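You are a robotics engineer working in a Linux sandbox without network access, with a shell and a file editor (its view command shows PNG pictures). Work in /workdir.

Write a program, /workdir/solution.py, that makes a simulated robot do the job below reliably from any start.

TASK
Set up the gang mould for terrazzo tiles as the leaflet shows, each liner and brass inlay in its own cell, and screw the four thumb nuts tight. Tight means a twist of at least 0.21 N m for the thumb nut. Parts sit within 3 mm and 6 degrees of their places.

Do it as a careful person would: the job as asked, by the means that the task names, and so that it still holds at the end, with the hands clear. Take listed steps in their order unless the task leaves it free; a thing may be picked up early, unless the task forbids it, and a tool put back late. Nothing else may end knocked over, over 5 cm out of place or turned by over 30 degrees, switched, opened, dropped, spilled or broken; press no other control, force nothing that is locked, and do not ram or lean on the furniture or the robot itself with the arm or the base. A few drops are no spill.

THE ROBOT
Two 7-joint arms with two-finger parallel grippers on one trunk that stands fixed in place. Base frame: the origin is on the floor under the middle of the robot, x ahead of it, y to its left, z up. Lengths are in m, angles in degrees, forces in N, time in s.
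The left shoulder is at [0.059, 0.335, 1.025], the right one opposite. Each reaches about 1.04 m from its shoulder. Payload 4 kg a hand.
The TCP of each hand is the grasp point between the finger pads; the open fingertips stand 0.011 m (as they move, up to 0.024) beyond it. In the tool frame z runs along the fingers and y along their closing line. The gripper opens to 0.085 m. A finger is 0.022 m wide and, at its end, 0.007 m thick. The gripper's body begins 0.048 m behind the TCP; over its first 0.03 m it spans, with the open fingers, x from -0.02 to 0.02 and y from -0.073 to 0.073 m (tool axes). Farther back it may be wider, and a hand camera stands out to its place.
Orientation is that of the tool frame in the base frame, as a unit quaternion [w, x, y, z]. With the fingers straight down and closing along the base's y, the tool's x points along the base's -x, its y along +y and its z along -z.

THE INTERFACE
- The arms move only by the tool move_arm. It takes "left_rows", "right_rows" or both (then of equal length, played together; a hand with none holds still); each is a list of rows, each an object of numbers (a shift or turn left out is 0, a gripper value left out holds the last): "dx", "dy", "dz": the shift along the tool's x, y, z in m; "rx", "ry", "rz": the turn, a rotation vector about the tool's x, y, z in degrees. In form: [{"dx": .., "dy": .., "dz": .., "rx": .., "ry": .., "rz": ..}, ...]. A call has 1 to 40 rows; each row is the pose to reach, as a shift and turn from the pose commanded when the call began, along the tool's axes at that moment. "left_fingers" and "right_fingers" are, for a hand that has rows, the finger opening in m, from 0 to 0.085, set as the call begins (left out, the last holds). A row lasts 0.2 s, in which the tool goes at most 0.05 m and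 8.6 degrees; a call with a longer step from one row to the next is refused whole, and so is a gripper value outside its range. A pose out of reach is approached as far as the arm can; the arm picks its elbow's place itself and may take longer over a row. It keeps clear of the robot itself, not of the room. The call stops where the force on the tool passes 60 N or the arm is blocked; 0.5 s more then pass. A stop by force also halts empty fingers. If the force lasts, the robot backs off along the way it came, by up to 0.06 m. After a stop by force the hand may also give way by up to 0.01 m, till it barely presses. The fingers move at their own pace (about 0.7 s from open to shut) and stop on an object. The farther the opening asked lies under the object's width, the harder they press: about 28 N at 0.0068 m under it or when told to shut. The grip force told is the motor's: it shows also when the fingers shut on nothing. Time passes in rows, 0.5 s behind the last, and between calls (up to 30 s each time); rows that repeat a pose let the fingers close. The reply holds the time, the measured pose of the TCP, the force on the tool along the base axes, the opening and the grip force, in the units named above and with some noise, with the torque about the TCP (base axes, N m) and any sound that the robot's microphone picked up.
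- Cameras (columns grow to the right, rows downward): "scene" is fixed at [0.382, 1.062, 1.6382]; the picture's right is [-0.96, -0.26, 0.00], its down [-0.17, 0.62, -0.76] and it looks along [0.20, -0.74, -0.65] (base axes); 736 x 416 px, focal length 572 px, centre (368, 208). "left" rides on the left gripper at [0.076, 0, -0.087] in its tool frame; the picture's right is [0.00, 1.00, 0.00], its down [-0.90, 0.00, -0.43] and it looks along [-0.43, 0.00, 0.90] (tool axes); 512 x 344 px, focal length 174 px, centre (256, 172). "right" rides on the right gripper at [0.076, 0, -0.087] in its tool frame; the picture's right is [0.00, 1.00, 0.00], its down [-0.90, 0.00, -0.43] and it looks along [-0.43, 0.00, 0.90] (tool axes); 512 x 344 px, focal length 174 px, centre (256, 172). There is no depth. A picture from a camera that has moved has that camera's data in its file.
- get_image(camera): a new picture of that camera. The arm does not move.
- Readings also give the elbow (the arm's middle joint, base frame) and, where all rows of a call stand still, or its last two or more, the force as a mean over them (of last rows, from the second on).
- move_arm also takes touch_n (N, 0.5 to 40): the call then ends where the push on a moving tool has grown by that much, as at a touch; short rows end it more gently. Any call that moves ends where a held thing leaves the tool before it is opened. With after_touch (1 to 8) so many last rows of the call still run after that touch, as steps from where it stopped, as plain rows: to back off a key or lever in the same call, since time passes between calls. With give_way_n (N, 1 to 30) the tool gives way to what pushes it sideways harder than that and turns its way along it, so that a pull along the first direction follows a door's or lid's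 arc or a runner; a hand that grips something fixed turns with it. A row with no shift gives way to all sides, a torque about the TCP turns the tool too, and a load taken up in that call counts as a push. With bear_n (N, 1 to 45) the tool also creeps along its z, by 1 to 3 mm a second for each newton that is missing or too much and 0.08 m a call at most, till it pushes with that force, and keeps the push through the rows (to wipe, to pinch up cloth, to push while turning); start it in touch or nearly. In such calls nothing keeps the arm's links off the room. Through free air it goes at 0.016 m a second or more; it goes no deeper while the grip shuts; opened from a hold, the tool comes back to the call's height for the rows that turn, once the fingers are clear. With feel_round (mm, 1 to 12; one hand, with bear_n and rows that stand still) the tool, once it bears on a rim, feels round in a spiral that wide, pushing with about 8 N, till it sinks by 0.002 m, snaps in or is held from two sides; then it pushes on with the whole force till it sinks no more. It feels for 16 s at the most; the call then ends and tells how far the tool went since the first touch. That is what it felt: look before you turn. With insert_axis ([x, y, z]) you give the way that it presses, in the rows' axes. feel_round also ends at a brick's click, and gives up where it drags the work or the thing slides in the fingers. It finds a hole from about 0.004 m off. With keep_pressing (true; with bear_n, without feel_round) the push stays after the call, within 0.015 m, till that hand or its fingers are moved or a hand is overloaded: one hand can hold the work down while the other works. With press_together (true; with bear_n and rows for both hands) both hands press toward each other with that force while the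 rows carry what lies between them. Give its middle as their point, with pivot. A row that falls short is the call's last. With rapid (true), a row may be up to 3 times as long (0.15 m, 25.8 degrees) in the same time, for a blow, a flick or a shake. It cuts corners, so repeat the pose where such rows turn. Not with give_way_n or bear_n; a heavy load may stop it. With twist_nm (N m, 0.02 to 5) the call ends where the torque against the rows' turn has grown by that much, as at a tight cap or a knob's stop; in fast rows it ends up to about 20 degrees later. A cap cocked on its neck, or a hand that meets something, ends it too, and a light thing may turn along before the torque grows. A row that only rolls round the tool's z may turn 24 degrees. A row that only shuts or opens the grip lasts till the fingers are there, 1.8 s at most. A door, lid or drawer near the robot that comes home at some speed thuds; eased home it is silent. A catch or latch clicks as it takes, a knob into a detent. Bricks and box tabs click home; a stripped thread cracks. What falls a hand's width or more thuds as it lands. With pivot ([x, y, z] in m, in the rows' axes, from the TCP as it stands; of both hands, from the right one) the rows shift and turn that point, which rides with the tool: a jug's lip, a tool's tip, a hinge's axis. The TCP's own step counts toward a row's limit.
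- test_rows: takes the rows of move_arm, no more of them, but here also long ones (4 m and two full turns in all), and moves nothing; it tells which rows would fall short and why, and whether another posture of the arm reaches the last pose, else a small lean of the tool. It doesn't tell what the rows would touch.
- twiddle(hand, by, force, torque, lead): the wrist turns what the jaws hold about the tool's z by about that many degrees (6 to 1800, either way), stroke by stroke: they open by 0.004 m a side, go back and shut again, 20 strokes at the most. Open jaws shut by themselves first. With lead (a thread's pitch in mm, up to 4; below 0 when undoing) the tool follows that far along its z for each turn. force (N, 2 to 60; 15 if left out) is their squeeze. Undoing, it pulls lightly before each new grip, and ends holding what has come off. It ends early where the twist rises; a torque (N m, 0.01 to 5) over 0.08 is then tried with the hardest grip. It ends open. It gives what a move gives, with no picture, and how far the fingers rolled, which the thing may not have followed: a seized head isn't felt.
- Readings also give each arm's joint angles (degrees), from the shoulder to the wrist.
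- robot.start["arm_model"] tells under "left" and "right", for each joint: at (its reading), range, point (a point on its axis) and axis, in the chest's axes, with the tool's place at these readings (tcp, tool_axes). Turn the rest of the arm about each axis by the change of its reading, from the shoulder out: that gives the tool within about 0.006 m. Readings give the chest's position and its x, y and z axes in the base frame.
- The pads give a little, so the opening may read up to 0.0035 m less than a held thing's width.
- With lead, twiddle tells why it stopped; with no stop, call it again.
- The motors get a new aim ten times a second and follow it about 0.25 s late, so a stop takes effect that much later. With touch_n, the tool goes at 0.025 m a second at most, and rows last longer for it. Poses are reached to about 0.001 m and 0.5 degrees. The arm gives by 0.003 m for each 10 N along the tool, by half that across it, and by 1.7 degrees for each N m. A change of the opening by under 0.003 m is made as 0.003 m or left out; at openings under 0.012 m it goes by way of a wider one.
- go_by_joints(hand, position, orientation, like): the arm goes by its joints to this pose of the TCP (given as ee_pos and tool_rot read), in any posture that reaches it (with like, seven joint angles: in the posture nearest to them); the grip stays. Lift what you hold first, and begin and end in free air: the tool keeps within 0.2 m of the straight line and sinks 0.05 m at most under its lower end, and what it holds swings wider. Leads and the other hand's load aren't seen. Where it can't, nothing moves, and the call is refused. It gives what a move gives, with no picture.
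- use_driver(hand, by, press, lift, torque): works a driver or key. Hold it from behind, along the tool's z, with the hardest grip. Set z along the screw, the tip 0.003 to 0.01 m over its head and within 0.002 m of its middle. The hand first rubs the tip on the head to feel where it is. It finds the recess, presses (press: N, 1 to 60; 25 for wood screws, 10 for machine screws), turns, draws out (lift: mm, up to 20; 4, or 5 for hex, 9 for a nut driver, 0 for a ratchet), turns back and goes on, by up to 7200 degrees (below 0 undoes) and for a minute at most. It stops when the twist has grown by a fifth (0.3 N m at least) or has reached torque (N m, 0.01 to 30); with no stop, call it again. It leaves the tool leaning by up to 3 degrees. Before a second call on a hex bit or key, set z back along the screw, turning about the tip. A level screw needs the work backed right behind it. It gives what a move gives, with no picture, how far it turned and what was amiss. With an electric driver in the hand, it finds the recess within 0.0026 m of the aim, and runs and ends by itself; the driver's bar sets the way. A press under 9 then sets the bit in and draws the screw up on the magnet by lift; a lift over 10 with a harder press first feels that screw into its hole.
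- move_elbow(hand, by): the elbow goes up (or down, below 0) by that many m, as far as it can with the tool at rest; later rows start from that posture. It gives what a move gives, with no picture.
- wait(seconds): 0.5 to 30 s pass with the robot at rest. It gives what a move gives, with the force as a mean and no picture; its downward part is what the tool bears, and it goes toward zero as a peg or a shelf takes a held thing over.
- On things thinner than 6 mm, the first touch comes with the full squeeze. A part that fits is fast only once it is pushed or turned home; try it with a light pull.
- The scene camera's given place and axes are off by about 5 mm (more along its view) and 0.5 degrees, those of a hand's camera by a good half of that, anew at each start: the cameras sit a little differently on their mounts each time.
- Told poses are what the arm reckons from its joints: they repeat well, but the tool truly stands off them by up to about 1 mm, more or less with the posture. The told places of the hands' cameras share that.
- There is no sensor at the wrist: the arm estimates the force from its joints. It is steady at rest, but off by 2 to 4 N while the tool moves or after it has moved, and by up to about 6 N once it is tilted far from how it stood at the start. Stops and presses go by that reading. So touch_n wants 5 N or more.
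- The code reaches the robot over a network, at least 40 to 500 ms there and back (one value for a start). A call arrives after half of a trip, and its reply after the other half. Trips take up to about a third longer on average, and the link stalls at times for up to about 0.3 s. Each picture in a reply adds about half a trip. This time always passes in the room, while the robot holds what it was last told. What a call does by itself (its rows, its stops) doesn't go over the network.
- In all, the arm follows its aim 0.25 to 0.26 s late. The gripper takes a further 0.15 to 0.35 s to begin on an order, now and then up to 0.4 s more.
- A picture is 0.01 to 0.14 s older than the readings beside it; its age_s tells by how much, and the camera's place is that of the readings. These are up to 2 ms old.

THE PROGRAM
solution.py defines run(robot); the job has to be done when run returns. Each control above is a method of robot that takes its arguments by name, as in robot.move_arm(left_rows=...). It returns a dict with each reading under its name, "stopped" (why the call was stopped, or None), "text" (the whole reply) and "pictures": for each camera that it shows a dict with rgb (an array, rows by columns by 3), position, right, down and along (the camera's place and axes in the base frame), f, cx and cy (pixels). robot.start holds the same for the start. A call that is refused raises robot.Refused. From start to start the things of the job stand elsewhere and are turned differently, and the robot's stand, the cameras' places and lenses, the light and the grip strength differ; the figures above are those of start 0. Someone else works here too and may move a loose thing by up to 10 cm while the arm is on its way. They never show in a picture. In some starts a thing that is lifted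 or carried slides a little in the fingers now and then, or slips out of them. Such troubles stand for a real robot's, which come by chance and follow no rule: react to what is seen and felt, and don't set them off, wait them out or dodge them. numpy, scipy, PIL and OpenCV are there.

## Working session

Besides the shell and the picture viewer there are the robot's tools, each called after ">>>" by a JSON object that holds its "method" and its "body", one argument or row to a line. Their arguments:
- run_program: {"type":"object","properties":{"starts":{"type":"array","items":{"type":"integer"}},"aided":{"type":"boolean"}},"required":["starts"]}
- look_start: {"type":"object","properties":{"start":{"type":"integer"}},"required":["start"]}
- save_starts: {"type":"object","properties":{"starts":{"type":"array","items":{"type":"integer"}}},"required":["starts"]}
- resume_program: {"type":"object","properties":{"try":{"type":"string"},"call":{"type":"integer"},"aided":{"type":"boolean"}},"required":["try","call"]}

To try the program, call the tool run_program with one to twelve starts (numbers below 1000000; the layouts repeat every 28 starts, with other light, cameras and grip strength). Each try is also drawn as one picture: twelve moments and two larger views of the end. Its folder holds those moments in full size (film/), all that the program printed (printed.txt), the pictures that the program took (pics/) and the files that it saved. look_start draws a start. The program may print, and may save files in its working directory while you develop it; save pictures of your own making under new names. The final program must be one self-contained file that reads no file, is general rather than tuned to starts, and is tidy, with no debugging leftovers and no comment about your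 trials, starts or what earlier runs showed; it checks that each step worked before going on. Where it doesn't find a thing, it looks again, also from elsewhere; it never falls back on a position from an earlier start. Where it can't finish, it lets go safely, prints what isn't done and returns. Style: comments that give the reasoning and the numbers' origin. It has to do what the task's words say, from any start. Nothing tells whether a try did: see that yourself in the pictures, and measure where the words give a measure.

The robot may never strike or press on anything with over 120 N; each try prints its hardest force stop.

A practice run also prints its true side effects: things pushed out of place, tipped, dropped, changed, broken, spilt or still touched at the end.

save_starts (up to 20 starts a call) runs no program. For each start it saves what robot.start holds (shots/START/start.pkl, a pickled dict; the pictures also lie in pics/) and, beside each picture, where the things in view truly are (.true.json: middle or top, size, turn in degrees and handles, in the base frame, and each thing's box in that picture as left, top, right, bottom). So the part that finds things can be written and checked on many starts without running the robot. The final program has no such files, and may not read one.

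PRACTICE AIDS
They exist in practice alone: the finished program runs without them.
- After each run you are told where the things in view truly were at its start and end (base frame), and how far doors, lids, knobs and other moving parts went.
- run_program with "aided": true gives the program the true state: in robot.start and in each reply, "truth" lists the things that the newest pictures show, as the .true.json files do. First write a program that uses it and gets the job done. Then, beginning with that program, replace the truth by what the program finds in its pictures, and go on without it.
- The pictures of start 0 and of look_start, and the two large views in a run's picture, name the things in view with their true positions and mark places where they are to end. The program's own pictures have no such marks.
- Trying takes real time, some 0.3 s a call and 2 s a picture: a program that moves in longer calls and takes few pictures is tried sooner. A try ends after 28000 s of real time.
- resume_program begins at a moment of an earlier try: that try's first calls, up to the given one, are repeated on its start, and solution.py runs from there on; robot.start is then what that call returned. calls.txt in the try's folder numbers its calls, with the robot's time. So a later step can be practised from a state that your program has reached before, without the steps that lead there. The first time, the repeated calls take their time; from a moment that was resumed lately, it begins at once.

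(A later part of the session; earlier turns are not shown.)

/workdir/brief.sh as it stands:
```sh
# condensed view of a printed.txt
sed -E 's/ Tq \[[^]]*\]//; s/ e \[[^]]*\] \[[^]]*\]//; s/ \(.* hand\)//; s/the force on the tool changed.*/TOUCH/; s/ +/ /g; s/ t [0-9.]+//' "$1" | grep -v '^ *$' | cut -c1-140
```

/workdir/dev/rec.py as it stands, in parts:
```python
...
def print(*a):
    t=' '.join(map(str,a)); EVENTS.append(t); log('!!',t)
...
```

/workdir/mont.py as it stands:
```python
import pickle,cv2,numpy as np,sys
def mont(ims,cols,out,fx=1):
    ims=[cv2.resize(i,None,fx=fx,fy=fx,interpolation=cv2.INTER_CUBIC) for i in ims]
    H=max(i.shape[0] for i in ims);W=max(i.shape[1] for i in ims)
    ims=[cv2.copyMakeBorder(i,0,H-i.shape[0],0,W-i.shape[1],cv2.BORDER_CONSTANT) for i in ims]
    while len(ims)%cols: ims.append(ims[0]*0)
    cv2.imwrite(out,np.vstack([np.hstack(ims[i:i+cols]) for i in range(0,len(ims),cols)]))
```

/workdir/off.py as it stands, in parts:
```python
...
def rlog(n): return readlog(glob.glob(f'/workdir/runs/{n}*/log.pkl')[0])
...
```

```bash
cd /workdir && cat dev/t40.py 2>/dev/null || cat t40.py; ls; cat off.py | head -60
```

```text
from off import *
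import sys
# usage: t40.py RUN call[,call..] [fx] [raw]: draw next entry's things on this picture
L=rlog(sys.argv[1]); calls=[int(c) for c in sys.argv[2].split(',')]; fx=int(sys.argv[3]) if len(sys.argv)>3 else 2
ims=[]
for c in calls:
    i=[k for k,l in enumerate(L) if l['n']==c][0]
    v=logview(L[i]); ims.append(draw(v,[] if len(sys.argv)>4 else world(L[min(i+1,len(L)-1)]),fx))
mont(ims,1 if len(ims)<3 else 2,'v/a.png')
brief.sh
dev
ed.py
found.pkl
found_0.pkl
found_1.pkl
found_11.pkl
found_13.pkl
found_14.pkl
found_19.pkl
found_2.pkl
found_22.pkl
found_24.pkl
found_3.pkl
found_7.pkl
found_8.pkl
geo.py
held.pkl
m0.pkl
m0l.pkl
mk.sh
mont.py
o1.txt
o2.txt
off.py
pad.pkl
pics
runs
shots
solution.py
src
start0
t1.py
t10.py
t11.py
t12.py
t13.py
t14.py
t15.py
t16.py
t17.py
t18.py
t19.py
t2.py
t20.py
t21.py
t22.py
t23.py
t24.py
t25.py
t26.py
t27.py
t28.py
t29.py
t3.py
t30.py
t31.py
t32.py
t33.py
t34.py
t35.py
t36.py
t4.py
t40.py
t41.py
t42.py
t43.py
t44.py
t45.py
t46.py
t47.py
t48.py
t49.py
t5.py
t50.py
t51.py
t52.py
t53.py
t54.py
t6.py
t7.py
t8.py
t9.py
tr.sh
truth.py
v
import pickle,glob,sys
def lib(files=None):
    g={}
    for f in sorted(glob.glob('/workdir/src/*.py')):
        exec(compile(open(f).read(),f,'exec'),g)
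    return g
globals().update(lib())
from mont import mont
def toolpose(st,h):
    q=st[h+'_tool_rot']; T=shift(*st[h+'_ee_pos']); T[:3,:3]=Rotation.from_quat([q[1],q[2],q[3],q[0]]).as_matrix(); return T
def oldview(l,mount=np.eye(4)):
    h=l['cam']; return View(l['pic'],mount,toolpose(l['state'],h),l['state'][h+'_gripper_width'])
def draw(view,things,fx=3,others=(),crop=None,hand=False,pad=15):
    im=cv2.resize(np.ascontiguousarray(view.rgb[...,::-1]),None,fx=fx,fy=fx,interpolation=cv2.INTER_CUBIC)
    allp=[]
    for i,(sh,po) in enumerate(things):
        s=view.edges_of(sh,po,[t for j,t in enumerate(things) if j!=i]+list(others))
        if not len(s): continue
        px=view.project(apply(po,s[:,:3])); allp.append(px)
        for u in (px+.5)*fx-.5: cv2.circle(im,(int(round(u[0]*16)),int(round(u[1]*16))),8 if fx<4 else 14,(255,0,255),-1,cv2.LINE_AA,4)
    if hand:
        for so in hand_shape(view.opening).in_view:
            px=view.project(apply(view.tool,so.corners)); hull=cv2.convexHull(np.clip((px+.5)*fx-.5,-5e3,5e3).astype(np.int32))
            cv2.polylines(im,[hull],True,(0,255,0),1)
    if crop and allp:
        a=np.vstack(allp); lo=np.maximum(a.min(0)-pad,0)*fx; hi=(a.max(0)+pad)*fx
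        im=im[int(lo[1]):int(hi[1]),int(lo[0]):int(hi[0])]
    return im
def pp(T): 
    return f"[{T[0,3]*1000:.2f} {T[1,3]*1000:.2f} {T[2,3]*1000:.2f}] yaw {yaw_of(T):.2f} tilt {tilt_of(T):.2f}"
def ps(T):
    s=to_step(T); return str(np.round(np.r_[s[:3]*1000,s[3:]/DEG],2))
def dimfit(make,d0,poses,viewsets,loose,others=(),mountfree=False,mount=np.eye(4),iters=(4,3,2,2,2),sig=2.0):
    """make(dims)->Shape with constant sample count is not guaranteed, so use per-iteration numeric derivative via nearest sample index"""
    from scipy.optimize import least_squares
    names=list(d0); d=np.array([d0[k] for k in names],float); dinit=d.copy(); poses=list(poses); exp=list(poses)
    for reach in iters:
        sh=make(dict(zip(names,d))); D=[]
        for k in range(len(d)):
            for e in (1e-3,-1e-3):
                dd=d.copy(); dd[k]+=e; s2=make(dict(zip(names,dd)))
                if len(s2.samples)==len(sh.samples): break
            D.append((s2.samples[:,:3]-sh.samples[:,:3])/e)
        D=np.stack(D,-1)
        sh.samples=np.c_[sh.samples,np.arange(len(sh.samples))]
        n=len(d)+6*len(poses)+6; A=np.zeros((n,n)); b=np.zeros(n); tot=0;L=0;sq=0
        for i,(po,views) in enumerate(zip(poses,viewsets)):
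            sl=slice(len(d)+6*i,len(d)+6*i+6); A[sl,sl]+=np.diag(loose**-2.); b[sl]-=to_step(inv(exp[i])@po)/loose**2
            for v in views:
                s=v.edges_of(sh,po,others)
                if not len(s): continue
                m=Matches(v,s,po,reach); pts,miss,w=m.errors(po,reach*0.35); g=m.gradient(pts)
                J=np.zeros((len(s),n)); J[:,:len(d)]=np.einsum('ni,nik->nk',g@po[:3,:3],D[s[:,14].astype(int)])
                J[:,sl]=lever(pts,g,po)
                if mountfree: J[:,-6:]=-lever(pts,g,v.camera)
                A+=J.T@(J*w[:,None]); b-=J.T@(miss*w); tot+=w.sum(); L+=m.length.sum(); sq+=(w*miss**2).sum()
        pm=spread(3,3,3,.4,.4,.4)**-2.; A[-6:,-6:]+=np.diag(pm)
        if mountfree: b[-6:]-=pm*to_step(mount)
        A[:len(d),:len(d)]+=np.eye(len(d))/sig**2; b[:len(d)]-=(d-dinit)/sig**2
        x=np.linalg.solve(A,b); d+=x[:len(d)]
```

```bash
cd /workdir && sed -n 60,120p off.py; cat > t55.py <<'E'
from off import *
import sys
# t55.py RUN name from to : truth of a thing over the looks
L=rlog(sys.argv[1]); last={}
for l in L:
    if not int(sys.argv[3])<=l['n']<=int(sys.argv[4]): continue
    for t in l['truth'] or []:
        if sys.argv[2] in t['name'] if 'name' in t else sys.argv[2] in str(t):
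            print(l['n'],l['cam'][0],{k:v for k,v in t.items() if k not in('box','name')})
E
python3 t55.py 029_start8 'green liner' 85 100 | cut -c1-250
```

```text
        x=np.linalg.solve(A,b); d+=x[:len(d)]
        for i in range(len(poses)): poses[i]=poses[i]@from_step(x[len(d)+6*i:len(d)+6*i+6])
        if mountfree:
            mount=mount@from_step(x[-6:])
            for vs in viewsets:
                for v in vs: v.lens.mount=mount
    sd=np.sqrt(np.diag(np.linalg.inv(A)))[:len(d)]
    print(' '.join(f'{k}={v:.2f}({s:.2f})' for k,v,s in zip(names,d,sd)),'| support %.2f rms %.2f'%(tot/L,np.sqrt(sq/tot)))
    return dict(zip(names,d)),poses,mount
def logview(l,lens=None):
    if lens is None: lens=Lens(); lens.mount=l['mount']; lens.wood=l.get('wood')
    v=View(l['pic'],lens,l['opening']); v.tag=l['tag']; v.cam=l['cam']; return v
def loadlog(n): return pickle.load(open(glob.glob(f'/workdir/runs/{n:03d}_*/log.pkl')[0],'rb'))

SURV={int(f.split('start')[1].split('/')[0]):f for f in sorted(glob.glob('/workdir/runs/00[89]_*/log.pkl'))}
def surv(s): return pickle.load(open(SURV[s],'rb'))

def survviews(s):
    le={h:Lens() for h in HANDS}; V=[logview(l,le[l['cam']]) for l in surv(s)]
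    for h in HANDS: le[h].learn_wood([v for v in V if v.cam==h and v.tag=='survey'])
    for h in HANDS: W=[v for v in V if v.cam==h and v.tag=="survey"]; fit_mount(W)
    return V

def readlog(path):
    L=[]
    with open(path,'rb') as f:
        while True:
            try: l=pickle.load(f)
            except EOFError: return L
            if isinstance(l,list): return l
            if 'pic' in l: l['pic']['rgb']=cv2.imdecode(l['pic']['png'],1)
            L.append(l)
np.set_printoptions(suppress=True,linewidth=200)
SURV.pop(8); SURV.pop(24)
for f in sorted(glob.glob('/workdir/runs/0[1-9]*_start*/log.pkl')+glob.glob('/workdir/runs/[1-9]*_start*/log.pkl')):
    s=int(f.split('start')[1].split('/')[0])
    if 'resume' not in f and s not in SURV: SURV[s]=f
def surv(s): return [l for l in readlog(SURV[s])[:16] if l['tag'] in ('survey','cal')]
ALLK={k.name:k for k in [BASE,SIDES,STRAPS,DIVIDERS,NUTS,TRAY,LINER_TRAY,RACK,CRADLE,*LINERS.values(),*INLAYS.values()]}
def rlog(n): return readlog(glob.glob(f'/workdir/runs/{n}*/log.pkl')[0])
def world(l,boards=False): return [(ALLK[n].shape,p) for n,p in l['things'] if boards or ALLK[n].colour!='wood']
def loadck(f):
    d=pickle.load(open(f,'rb')); b=Bench()
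    b.things=[Thing(ALLK[n],p) for n,p in d['things']]
    for s,i in zip(b.seats,d['seats']): s.thing=None if i is None else b.things[i]
    return b
85 r {'centre': [0.61, -0.178, 0.755], 'size': [0.048, 0.068, 0.012], 'yaw': 14.0, 'tilt': 0, 'foot_top_z': [0.749, 0.761]}
89 r {'centre': [0.61, -0.178, 0.755], 'size': [0.048, 0.068, 0.012], 'yaw': 14.0, 'tilt': 0, 'foot_top_z': [0.749, 0.761]}
98 l {'centre': [0.597, -0.153, 0.755], 'size': [0.048, 0.068, 0.012], 'yaw': 14.0, 'tilt': 0, 'foot_top_z': [0.749, 0.761]}
100 l {'centre': [0.597, -0.153, 0.755], 'size': [0.048, 0.068, 0.012], 'yaw': 14.0, 'tilt': 0, 'foot_top_z': [0.749, 0.761]}
```

```bash
cd /workdir && cat > rp.sh <<'E'
# rp.sh RUN FROM TO : condensed replies
awk -v a=$2 -v b=$3 '/^# /{on=($2>=a&&$2<=b)} on' runs/$1/replies.txt | grep -v 'joint angles\|elbow\|chest\|tool_rot\|ft_torque' | awk -v h=$4 '/^#/{print ""; print; next} {if(h!="" && $0 ~ "^"h) next; printf "%s | ", $0}' | sed 's/left_//g; s/right_//g; s/gripper_//g' | cut -c1-420
echo
E
bash rp.sh 029_start8 90 93 left;  bash rp.sh 029_start3 110 112 right; python3 t55.py 029_start7 'red liner' 95 130; python3 t55.py 029_start8 'red liner' 140 215 | awk '{k=$4$5$6$12$14} k!=p{print} {p=k}';  python3 t55.py 029_start11 'square inlay' 190 260 | awk '{k=$4$5$6$12$14} k!=p{print} {p=k}'
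```

```text
# 90 move_arm {'fingers': 0.06029999999999999, 'rows': (2, [0.4, 0.5, 0.2, 0.1, 0.1, 0.1])} 
 time_s: 214.2 | ee_pos: [0.6057, -0.1661, 0.8396] | force: [0.2, -2.0, 1.6] | width: 0.0604 | force: 0.0 | right joints allow a turn about the tool's z of: [120.0, -310.0] | 
# 91 move_arm {'touch_n': 10, 'rows': (16, [-5.6, 0.3, 66.5, -0.0, 0.0, 0.1])} 
 time_s: 218.1 | ee_pos: [0.6059, -0.1669, 0.778] | force: [-2.1, -3.3, 10.1] | width: 0.0616 | force: 2.1 | right joints allow a turn about the tool's z of: [120.0, -310.0] | 
# 92 move_arm {'fingers': 0.0, 'rows': (1, [0.0, 0.0, 0.0, 0.0, 0.0, 0.0])} 
 time_s: 220.1 | ee_pos: [0.6074, -0.1658, 0.7844] | force: [-3.9, -2.3, 21.0] | mean force: [-1.33, -1.93, 16.1] | width: 0.0072 | force: 8.8 | right joints allow a turn about the tool's z of: [120.0, -310.0] | 
# 93 move_arm {'fingers': 0.0152, 'rows': (1, [0.0, 0.0, 0.0, 0.0, 0.0, 0.0])} 
 time_s: 222.5 | ee_pos: [0.6067, -0.1661, 0.7847] | force: [-0.9, -1.7, 1.4] | mean force: [-0.93, -1.59, 1.19] | width: 0.0148 | force: 0.0 | right joints allow a turn about the tool's z of: [120.0, -310.0] | 


# 110 move_arm {'rows': (5, [2.1, -0.0, -11.8, 0.0, -0.0, 0.0])} 
 time_s: 238.7 | ee_pos: [0.5855, -0.0958, 0.7855] | force: [-0.3, 1.0, 0.1] | width: 0.0485 | force: 36.9 | left joints allow a turn about the tool's z of: [240.0, -160.0] | 
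# 111 move_arm {'rows': (3, [9.4, 0.0, -53.6, 0.0, -0.0, 0.0])} 
 time_s: 239.9 | ee_pos: [0.586, -0.0948, 0.8391] | force: [2.2, 1.2, -0.9] | width: 0.0485 | force: 36.6 | left joints allow a turn about the tool's z of: [240.0, -160.0] | 
# 112 move_arm {'rows': (6, [136.8, -105.6, 23.9, -0.3, -0.2, 1.6])} 
 time_s: 241.7 | ee_pos: [0.7271, 0.0086, 0.8397] | force: [-0.4, 2.2, -1.2] | width: 0.0272 | force: 1.9 | left joints allow a turn about the tool's z of: [210.0, -160.0] | stopped in row 6 (left hand): the held thing left the tool; the commanded pose is now the measured one | 

97 l {'centre': [0.525, 0.104, 0.753], 'size': [0.048, 0.068, 0.015], 'yaw': 175.0, 'tilt': 13, 'foot_top_z': [0.74, 0.766]}
99 l {'centre': [0.525, 0.104, 0.753], 'size': [0.048, 0.068, 0.015], 'yaw': 175.0, 'tilt': 13, 'foot_top_z': [0.74, 0.766]}
106 l {'centre': [0.536, 0.102, 0.756], 'size': [0.048, 0.068, 0.015], 'yaw': 166.0, 'tilt': 15, 'foot_top_z': [0.74, 0.771]}
108 l {'centre': [0.536, 0.102, 0.756], 'size': [0.048, 0.068, 0.015], 'yaw': 166.0, 'tilt': 15, 'foot_top_z': [0.74, 0.771]}
110 l {'centre': [0.536, 0.102, 0.756], 'size': [0.048, 0.068, 0.015], 'yaw': 166.0, 'tilt': 15, 'foot_top_z': [0.74, 0.771]}
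112 l {'centre': [0.536, 0.102, 0.756], 'size': [0.048, 0.068, 0.015], 'yaw': 166.0, 'tilt': 15, 'foot_top_z': [0.74, 0.771]}
114 l {'centre': [0.536, 0.102, 0.756], 'size': [0.048, 0.068, 0.015], 'yaw': 166.0, 'tilt': 15, 'foot_top_z': [0.74, 0.771]}
116 l {'centre': [0.536, 0.102, 0.756], 'size': [0.048, 0.068, 0.015], 'yaw': 166.0, 'tilt': 15, 'foot_top_z': [0.74, 0.771]}
119 r {'centre': [0.536, 0.102, 0.756], 'size': [0.048, 0.068, 0.015], 'yaw': 166.0, 'tilt': 15, 'foot_top_z': [0.74, 0.771]}
123 r {'centre': [0.536, 0.102, 0.756], 'size': [0.048, 0.068, 0.015], 'yaw': 166.0, 'tilt': 15, 'foot_top_z': [0.74, 0.771]}
125 r {'centre': [0.536, 0.102, 0.756], 'size': [0.048, 0.068, 0.015], 'yaw': 166.0, 'tilt': 15, 'foot_top_z': [0.74, 0.771]}
127 r {'centre': [0.536, 0.102, 0.756], 'size': [0.048, 0.068, 0.015], 'yaw': 166.0, 'tilt': 15, 'foot_top_z': [0.74, 0.771]}
129 r {'centre': [0.536, 0.102, 0.756], 'size': [0.048, 0.068, 0.015], 'yaw': 166.0, 'tilt': 15, 'foot_top_z': [0.74, 0.771]}
140 r {'centre': [0.522, -0.139, 0.753], 'size': [0.048, 0.068, 0.015], 'yaw': -177.0, 'tilt': 14, 'foot_top_z': [0.74, 0.767]}
150 l {'centre': [0.527, -0.135, 0.754], 'size': [0.048, 0.068, 0.015], 'yaw': -177.0, 'tilt': 17, 'foot_top_z': [0.74, 0.768]}
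183 l {'centre': [0.542, -0.137, 0.756], 'size': [0.048, 0.068, 0.015], 'yaw': -177.0, 'tilt': 0, 'foot_top_z': [0.749, 0.764]}
190 r {'centre': [0.597, -0.297, 0.758], 'size': [0.03, 0.03, 0.019], 'yaw': -63.0, 'tilt': 0, 'foot_top_z': [0.749, 0.768]}
212 l {'centre': [0.61, -0.325, 0.758], 'size': [0.03, 0.03, 0.019], 'yaw': -63.0, 'tilt': 0, 'foot_top_z': [0.749, 0.768]}
241 r {'centre': [0.611, -0.325, 0.759], 'size': [0.03, 0.03, 0.019], 'yaw': -61.0, 'tilt': 1, 'foot_top_z': [0.749, 0.768]}
246 r {'centre': [0.722, 0.068, 0.802], 'size': [0.03, 0.03, 0.019], 'yaw': 4.0, 'tilt': 10, 'foot_top_z': [0.79, 0.815]}
248 r {'centre': [0.722, 0.069, 0.801], 'size': [0.03, 0.03, 0.019], 'yaw': 3.0, 'tilt': 14, 'foot_top_z': [0.788, 0.813]}
253 r {'centre': [0.725, 0.069, 0.772], 'size': [0.03, 0.03, 0.019], 'yaw': 3.0, 'tilt': 12, 'foot_top_z': [0.76, 0.785]}
```

```bash
cd /workdir && echo S13; bash brief.sh runs/029_start13/trace.txt | sed -n '290,330p' | grep -v look; echo S13 nut;  bash brief.sh runs/029_start13/trace.txt | sed -n '462,545p' | grep -v 'look\|stroke\|mould' | cut -c1-110
```

```text
S13
 held 0.61 0.41 0.4 0.4 [ 0.51 0.09 0.11 -0. 0.14 0.01]
 held 0.37 0.25 0.25 0.24 [-0.2 0.13 -0.17 0. -0.56 -0.04]
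set down 0.4 l [617.3 11.1 774.4] F [-2.5 -0.4 0.5] w 30.0 39.0 11: TOUCH
 plan strap, pin side right True 4.87 35.0 30.2 6.0 6.0
 confirm strap 0.53 0.25 [0.94 2.61 0. 0. 0. 0.1 ]
gripped 30.2 r [618.9 4.2 776. ] F [-0.4 0.6 0.8] w 30.0 38.4 
 held 0.63 0.41 0.41 0.38 [-0.39 -0.13 0.05 0. 0.06 -0.15]
!! 880 s: stopped in row 5: the held thing left the tool; the commanded pose is now the measured one
 mould 0.59 0.59 3223 [ 0.76 -2.5 0.76 0.03 -0.01 0.1 ]
 plan strap, pin side right True 4.75 35.0 30.2 6.0 6.0
 confirm strap 0.43 0.23 [ 0.42 0.09 0. 0. 0. -0.14]
gripped 30.2 r [619.2 4. 776. ] F [-0.1 0.9 1.1] w 30.0 39.0 
 held 0.65 0.43 0.42 0.39 [-0.5 -0.14 0.08 -0.01 0.1 -0.2 ]
 held 0.64 0.43 0.42 0.42 [ 0.67 -0.09 0.53 -0.02 -0.02 0.1 ]
 mould 0.64 0.64 655 [-0.81 1.92 0.12 -0.01 0.01 -0.13]
down 4.0 r [783.8 -43.9 809.2] F [ 0. -0.5 -0.2] w 30.0 38.3 6: TOUCH
 mould 0.61 0.61 1158 [ 0.33 0.34 0.19 -0.02 0.01 0.16]
 seated strap, pin side 0.57 0.74 415 [ 0.71 0.11 1.33 0.05 0.03 -0.01]
== checkpoint 14 call 418 cpu 99
 plan strap, plain side left True 1.03 10.0 30.2 6.0 6.0
 confirm strap 0.53 0.46 [-0.38 -0.12 0. 0. 0. -0.14]
S13 nut
== checkpoint t18 call 787 cpu 107
 plan thumb nut 4 right True 0.88 10.0 30.0 6.0 6.0
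 confirm thumb nut 0.54 0.47 [-0.26 -0.15 0. 0. 0. 0.09]
gripped 30.0 r [ 583.2 -458.2 768.8] F [ 0.2 -0.1 0.5] w 30.0 38.9 
 held 0.74 0.31 0.49 0.35 [-0.22 0. -0. 0. 0.01 -0.11]
 held 0.52 0.25 0.2 0.29 [ 0.2 -0.05 -0.12 0.01 -0.2 -0.07]
nut 8.4 False r [ 776.5 -130. 830.3] F [ 1. -1.1 -0.7] w 30.0 38.2 
 held 0.4 0.23 0.33 0.21 [-0.26 0.05 0.82 0.01 -0.92 -0.01]
nut 9.1 False r [ 776.3 -130.1 829.7] F [-0.4 0.7 -0.4] w 30.0 38.8 
 held 0.42 0.27 0.29 0.18 [-0.08 -0. 0.2 0.01 -0.26 -0.03]
nut 9.3 False r [ 777.6 -131.1 830.1] F [ 0.9 -0.1 -0.2] w 30.0 38.4 
 held 0.43 0.25 0.25 0.3 [ 0.03 -0.05 -0.21 0. -0.4 -0.06]
nut 9.1 False r [ 776.3 -130.2 829.7] F [ 0.4 -1. -0.9] w 30.0 39.1 
 held 0.41 0.27 0.3 0.24 [-0.03 -0.08 -0.02 -0.01 -0.32 -0.04]
nut 8.9 False r [ 774.2 -130.9 829.5] F [ 1. 0.3 -0.5] w 30.0 38.6 
 held 0.43 0.24 0.28 0.32 [ 0.13 0.02 -0.12 0.02 0.37 -0.12]
nut 8.7 False r [ 775.7 -132.8 829.1] F [ 0.3 -0.3 0.8] w 30.0 38.8 
!! 1928 s: the thumb nut 4 does not go in
 held 0.56 0.35 0.36 0.42 [ 0.52 0.07 -1.74 0.01 0.58 -0.07]
set down -0.9 r [611.6 -35.8 777.6] F [-0.3 -0.9 4. ] w 30.0 39.1 
 plan thumb nut 4 right True 0.9 10.0 30.0 6.0 6.0
 confirm thumb nut 0.59 0.52 [-0.49 -0.18 0. 0. 0. -0.1 ]
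gripped 30.0 r [613.6 -35.8 777.6] F [ 0.5 -0.2 0.1] w 0.0 27.8 
!! 1988 s: the fingers did not close on the thumb nut
 gone thumb nut 0.01
 found thumb nut 0.51 [613.8 56.3 749.0] yaw 26.6 tilt 0.0
 plan thumb nut 4 right True 0.9 10.0 30.0 6.0 6.0
 confirm thumb nut 0.59 0.52 [ 2.29 -0.02 0. 0. 0. 0.21]
gripped 30.0 r [617.7 55.1 778. ] F [-0.4 -0.9 1.5] w 30.0 38.9 
 held 0.69 0.46 0.45 0.48 [ 0.33 -0. -0.01 -0. 0.01 -0.01]
 held 0.52 0.33 0.35 0.25 [ 0.02 -0.08 0.06 -0.01 -0.27 -0.01]
```

```bash
cd /workdir && echo S8; bash brief.sh runs/029_start8/trace.txt | sed -n '294,314p' | cut -c1-120; echo;  bash brief.sh runs/029_start8/trace.txt | sed -n '386,450p' | grep -v 'look\|stroke\|mould' | cut -c1-110
```

```text
S8
 plan divider 5 right True 1.91 20.0 34.0 6.0 6.0
 [look r 391 ]
 confirm divider 0.39 0.36 [-0.41 -1.53 0. 0. 0. -0.04]
gripped 34.0 r [ 779. -295.6 804.3] F [-0. -1.4 1.2] w 33.8 19.7 
 [look r 395 ]
 held 0.31 0.31 0.29 0.26 [ 1.61 0. -2.63 -0. -18.06 -0. ]
 [look r 400 ]
 held 0.65 0.47 0.46 0.42 [ 0.62 0. -0.4 0. 0.01 -0.02]
 mould 0.56 0.27 176 [ 0.79 0.2 -0. 0. 0. 0.17]
down 24.9 r [732.6 23.9 831.4] F [-0.9 -1.3 0.6] w 33.8 19.4 14: TOUCH
felt -18.3 [ 0.7 11.7] r [733.2 35. 788.2] F [-1.6 0.1 2.7] w 33.8 19.8 3: it sank and bears again, or is held fro 
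 [look r 408 ]
 held 0.31 0.32 0.32 0.32 [ 0.51 0. -7.68 -0. -0. -0.01]
 [look r 410 ]
 held 0.65 0.44 0.44 0.45 [-0.15 0. -1.43 -0. 0.04 0. ]
 mould 0.44 0.28 168 [-0.04 -0.04 0. 0. -0. -0.14]
down -0.8 r [733.2 26.2 814.8] F [-0.9 1.5 2.4] w 33.8 18.9 
 [look r 416 ]
 mould 0.58 0.58 183 [ 0.35 -0.03 -0. 0. -0. 0.07]
 seated divider 5 0.21 0.37 113 [ 0. 0.21 0. 0.23 -0. -0.09]
== checkpoint 13 call 416 cpu 59

== checkpoint t16 call 575 cpu 71
 plan thumb nut 2 right True 1.45 20.0 30.0 6.0 6.0
 confirm thumb nut 0.74 0.65 [-0.07 -0.97 0. 0. 0. 0.19]
gripped 30.0 r [ 724.8 -556.3 769.3] F [-0. -1. 2.2] w 30.0 19.5 
 held 0.74 0.51 0.46 0.31 [ 0.99 0.04 -0.02 -0. -0. -0.01]
 held 0.69 0.32 0.41 0.3 [ 0.29 -0.02 -0.76 -0. -0.14 -0.02]
nut 7.4 False r [779.2 0.8 830.4] F [-1.1 -1.2 0. ] w 30.0 19.8 
 held 0.55 0.49 0.4 0.43 [ 0.64 -0.02 -0.95 -0.01 -3.96 0.03]
 held 0.68 0.47 0.37 0.38 [-0.11 -0.05 -0.18 -0. -0.98 -0.06]
nut 5.9 False r [779.4 0.9 830. ] F [-1.7 -1.3 -0.2] w 30.0 19.9 
 held 0.52 0.47 0.48 0.39 [ 1.4 0.1 -0.51 -0.01 -2.35 -0.31]
 held 0.64 0.41 0.36 0.36 [ 0.01 0.05 -0.89 0. -0.48 -0.17]
nut 5.1 False r [779.8 5.2 830.4] F [ 0.1 -1. 1. ] w 29.6 19.7 
 held 0.53 0.47 0.41 0.47 [-0.13 -0.01 0.14 -0. -0.41 -0.36]
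nut 5.3 False r [779.4 6.3 830.5] F [-1.2 -0.8 1.7] w 29.6 19.9 
 held 0.57 0.47 0.48 0.46 [ 0.05 -0.01 0.16 -0. -1.47 -0.35]
nut 5.5 False r [777.7 5.2 830.6] F [-1.3 -0.6 0.7] w 29.6 20.0 
 held 0.49 0.35 0.42 0.43 [-0.02 0.08 0.03 -0. -0.36 -0.22]
nut 5.2 False r [778.9 4.5 829.4] F [-1.1 -0.4 0.5] w 29.6 19.6 
!! 1321 s: the thumb nut 2 does not go in
 held 0.8 0.7 0.72 0.69 [ 0.37 -0.02 -1.09 0. 0.02 -0.3 ]
set down -2.3 r [605.7 -74.3 779.2] F [-0.4 -0.6 1.9] w 29.6 19.6 
 plan thumb nut 2 left True 1.45 20.0 30.0 6.0 6.0
 confirm thumb nut 0.6 0.54 [ 0.13 -0.22 0. 0. 0. -0.4 ]
gripped 30.0 l [610.4 -69.8 778.7] F [-0.6 -1. 1.7] w 30.0 19.8 
 held 0.54 0.43 0.43 0.3 [-0.21 0.01 -0.04 -0.01 0. 0.06]
 held 0.58 0.39 0.4 0.31 [ 0.69 -0.03 -2.26 -0. -0.57 -0.03]
```

```bash
cd /workdir && cat t44.py; python3 t44.py 029_start8 395,400,408,410; python3 t55.py 029_start8 divider 391 416 | grep -v "'tilt': 0, 'foot_top_z': \[0.751, 0.79" | cut -c1-150
```

```text
from off import *
# t44.py RUN calls : prior (green) and next-entry (magenta) held model
L=rlog(sys.argv[1]); ims=[]
for c in map(int,sys.argv[2].split(',')):
    i=[k for k,l in enumerate(L) if l['n']==c][0]; l=L[i]; v=logview(l); name,grip,sure=l['held']; k=ALLK[name]
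    im=cv2.resize(np.ascontiguousarray(v.rgb[...,::-1]),None,fx=4,fy=4,interpolation=cv2.INTER_CUBIC); raw=im.copy(); P=[]
    gs=[grip]+([L[i+1]['held'][1]] if L[i+1].get('held') else [])
    for g,col in zip(gs,((0,255,0),(255,0,255))):
        po=v.tool@inv(g); px=v.project(apply(po,v.edges_of(k.shape,po)[:,:3])); P.append(px)
        for u in (px+.5)*4-.5: cv2.circle(im,(int(u[0]*16),int(u[1]*16)),16,col,-1,cv2.LINE_AA,4)
    a=np.vstack(P); lo=(np.maximum(a.min(0)-25,0)*4).astype(int); hi=((a.max(0)+25)*4).astype(int)
    ims+=[x[lo[1]:hi[1],lo[0]:hi[0]] for x in (raw,im)]
mont(ims,2,'v/a.png')
391 r {'centre': [0.785, -0.295, 0.77], 'size': [0.079, 0.008, 0.041], 'yaw': -90.0, 'tilt': 0, 'foot_top_z': [0.749, 0.79]}
395 r {'centre': [0.785, -0.295, 0.77], 'size': [0.079, 0.008, 0.041], 'yaw': -90.0, 'tilt': 0, 'foot_top_z': [0.749, 0.79]}
400 r {'centre': [0.734, 0.038, 0.81], 'size': [0.079, 0.008, 0.041], 'yaw': -2.0, 'tilt': 18, 'foot_top_z': [0.789, 0.831]}
408 r {'centre': [0.734, 0.042, 0.811], 'size': [0.079, 0.008, 0.041], 'yaw': -2.0, 'tilt': 27, 'foot_top_z': [0.791, 0.832]}
410 r {'centre': [0.734, 0.042, 0.82], 'size': [0.079, 0.008, 0.041], 'yaw': -2.0, 'tilt': 27, 'foot_top_z': [0.8, 0.84]}
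416 r {'centre': [0.738, 0.089, 0.744], 'size': [0.079, 0.008, 0.041], 'yaw': -11.0, 'tilt': 90, 'foot_top_z': [0.74, 0.748]}
```

View /workdir/v/a.png

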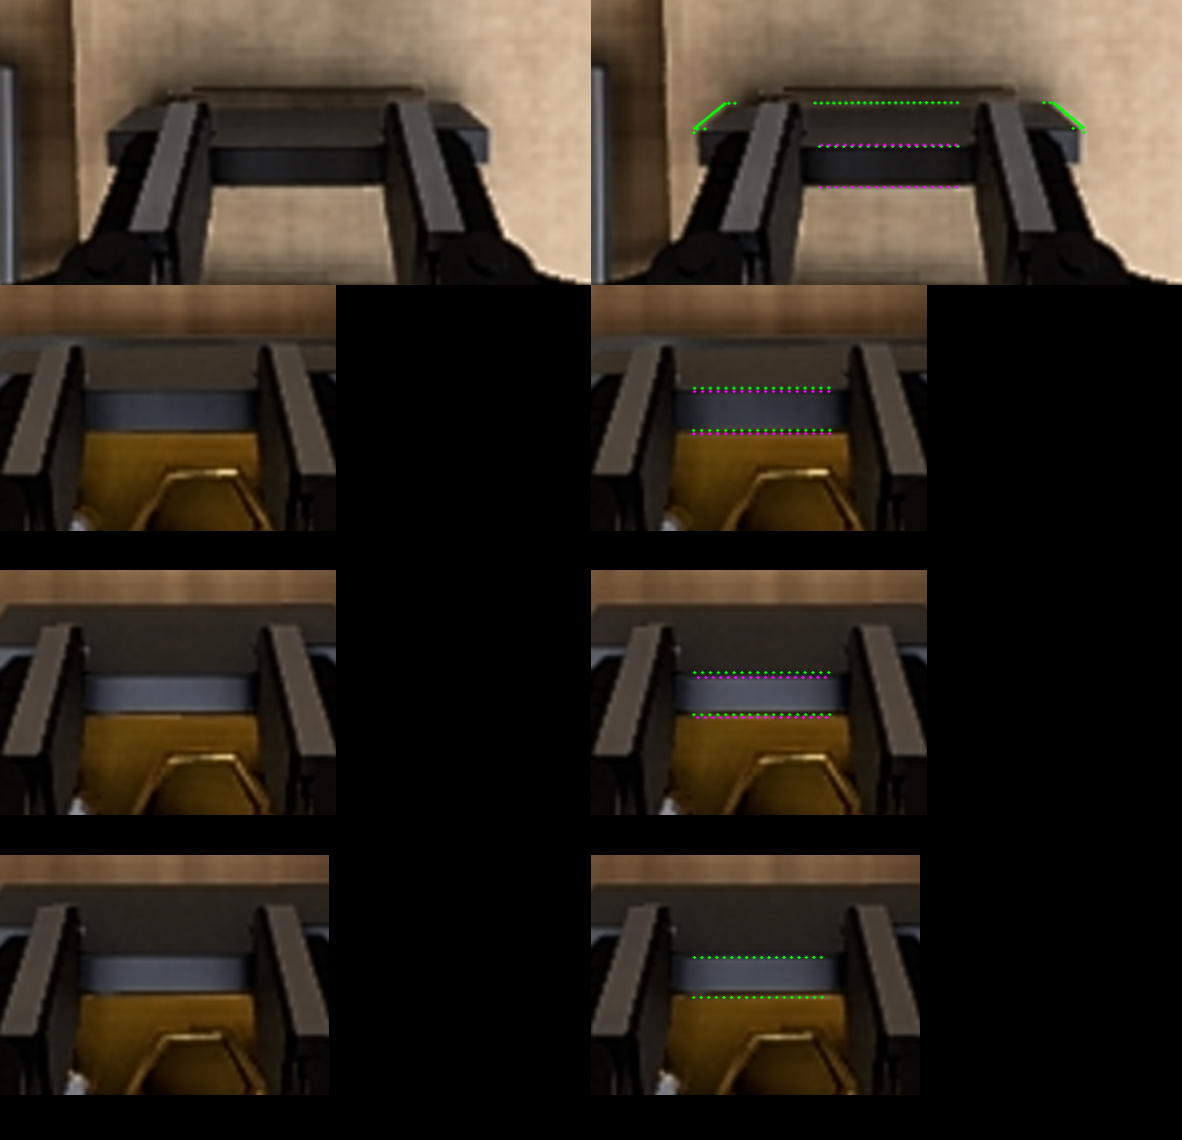

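```bash
cd /workdir && grep -n 'look\|^nut' runs/029_start13/trace.txt | sed -n '/^46[0-9]/,/^50[0-9]/p' | cut -c1-60 | tr '\n' ' '; echo; python3 t55.py 029_start13 nut 790 880 | cut -c1-150 | head -30; python3 t55.py 029_start13 'mould base' 795 815 | cut -c1-150 | head -3; bash brief.sh runs/029_start13/trace.txt | sed -n '462,545p' | grep  'mould' | cut -c1-110; cat t43.py
```

```text
799 r {'centre': [0.734, -0.035, 0.767], 'size': [0.28, 0.15, 0.055], 'yaw': -93.0, 'tilt': 0, 'foot_top_z': [0.74, 0.795]}
809 r {'centre': [0.734, -0.035, 0.767], 'size': [0.28, 0.15, 0.055], 'yaw': -93.0, 'tilt': 0, 'foot_top_z': [0.74, 0.795]}
 mould 0.48 0.46 2858 [ 0.3 2.05 -0.1 0.04 -0.01 0.15]
 mould 0.5 0.48 2687 [ 1.37 -0.22 -0.09 0.03 -0.01 -0.01]
 mould 0.49 0.55 2690 [ 0.61 0.43 -0.09 0.03 -0.01 -0.02]
 mould 0.49 0.49 2689 [ 0.41 -0.02 -0.06 0.03 -0. -0.02]
 mould 0.48 0.48 2710 [-0.64 -0.09 -0.05 0.04 -0.01 0.03]
 mould 0.49 0.48 2689 [ 0.2 -0.27 -0.11 0.04 -0.01 -0.02]
 mould 0.43 0.51 3313 [-6.99 -2.01 0.21 -0.03 0.01 0.2 ]
 mould 0.49 0.49 3681 [ 0.02 0.02 0.24 -0.02 -0.01 -0.03]
 mould 0.51 0.45 2800 [-0.88 2.18 -0.06 0.04 -0. -0.21]
from off import *
# held looks: prior and posterior error against truth
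KN={'strap':'clamp strap'}
def tr(l,name,mid):
    C=[t for t in l['truth'] or [] if t['name'].startswith(KN.get(name,name))]
    if not C: return None
    t=min(C,key=lambda t:np.linalg.norm(np.array(t['centre'])-mid))
    return t if np.linalg.norm(np.array(t['centre'])-mid)<.04 else None
if __name__=='__main__':
  for d in sorted(glob.glob(f'runs/{sys.argv[1]}_*')):
    L=readlog(d+'/log.pkl')
    for i,l in enumerate(L[:-1]):
        if not l.get('held'): continue
        name,grip,sure=l['held']; k=ALLK[name]; v=logview(l); pose=v.tool@inv(grip); mid=apply(pose,k.middle)
        t=tr(l,name,mid)
        if t is None: print(d[9:],l['n'],name,'no truth'); continue
        e=(np.array(t['centre'])-mid)*1000; el=v.tool[:3,:3].T@e
        if np.abs(el).max()>2.2 or abs(t['tilt']-tilt_of(pose))>2.5 or len(sys.argv)>2: print(d[9:],l['n'],name,'sure' if sure else '',el.round(1),'tilt model %.1f true %.1f'%(tilt_of(pose),t['tilt']),'lean %.0f'%twist_and_lean(grip)[1][1],'w %.1f'%(l['opening']*1000))
```

```bash
cd /workdir && sed -n '462,530p' runs/029_start13/trace.txt | grep  'look\|^nut\|mould' | cut -c1-70 | tr '\n' ' ' | tr -s ' ' | cut -c1-1500; python3 t40.py 029_start13 799,809 2
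```

```text
 [look r 790 ] [look r 794 ] [look r 799 ] mould 0.48 0.46 2858 [ 0.3 2.05 -0.1 0.04 -0.01 0.15] nut 8.4 False r [ 776.5 -130. 830.3] e [-0.5 0.8 0.4] [0.13 0.29 0 [look r 809 ] mould 0.5 0.48 2687 [ 1.37 -0.22 -0.09 0.03 -0.01 -0.01] nut 9.1 False r [ 776.3 -130.1 829.7] e [0. 0.5 0. ] [ 0.17 -0.18 -0 [look r 819 ] mould 0.49 0.55 2690 [ 0.61 0.43 -0.09 0.03 -0.01 -0.02] nut 9.3 False r [ 777.6 -131.1 830.1] e [-0.4 0.1 0.4] [-0.31 -0.3 [look r 829 ] mould 0.49 0.49 2689 [ 0.41 -0.02 -0.06 0.03 -0. -0.02] nut 9.1 False r [ 776.3 -130.2 829.7] e [ 0. -0.1 0. ] [ 0.32 -0.34 [look r 839 ] mould 0.48 0.48 2710 [-0.64 -0.09 -0.05 0.04 -0.01 0.03] nut 8.9 False r [ 774.2 -130.9 829.5] e [-0.4 0.1 0. ] [ 0.2 -0.12 [look r 849 ] mould 0.49 0.48 2689 [ 0.2 -0.27 -0.11 0.04 -0.01 -0.02] nut 8.7 False r [ 775.7 -132.8 829.1] e [-0.4 -0.1 -0.3] [-0.01 0.01 [look r 863 ] [look l 870 ] [look l 872 ] [look l 874 ] [look l 876 ] [look l 878 ] [look l 880 ] [look r 883 ] [look r 885 ] [look r 887 ] [look r 889 ] [look r 891 ] [look r 893 ] mould 0.43 0.51 3313 [-6.99 -2.01 0.21 -0.03 0.01 0.2 ] [look r 895 ] [look l 903 ] [look l 905 ] [look l 907 ] [look l 909 ] [look l 911 ] [look l 913 ] [look r 916 ] [look r 918 ] [look r 920 ] 
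```

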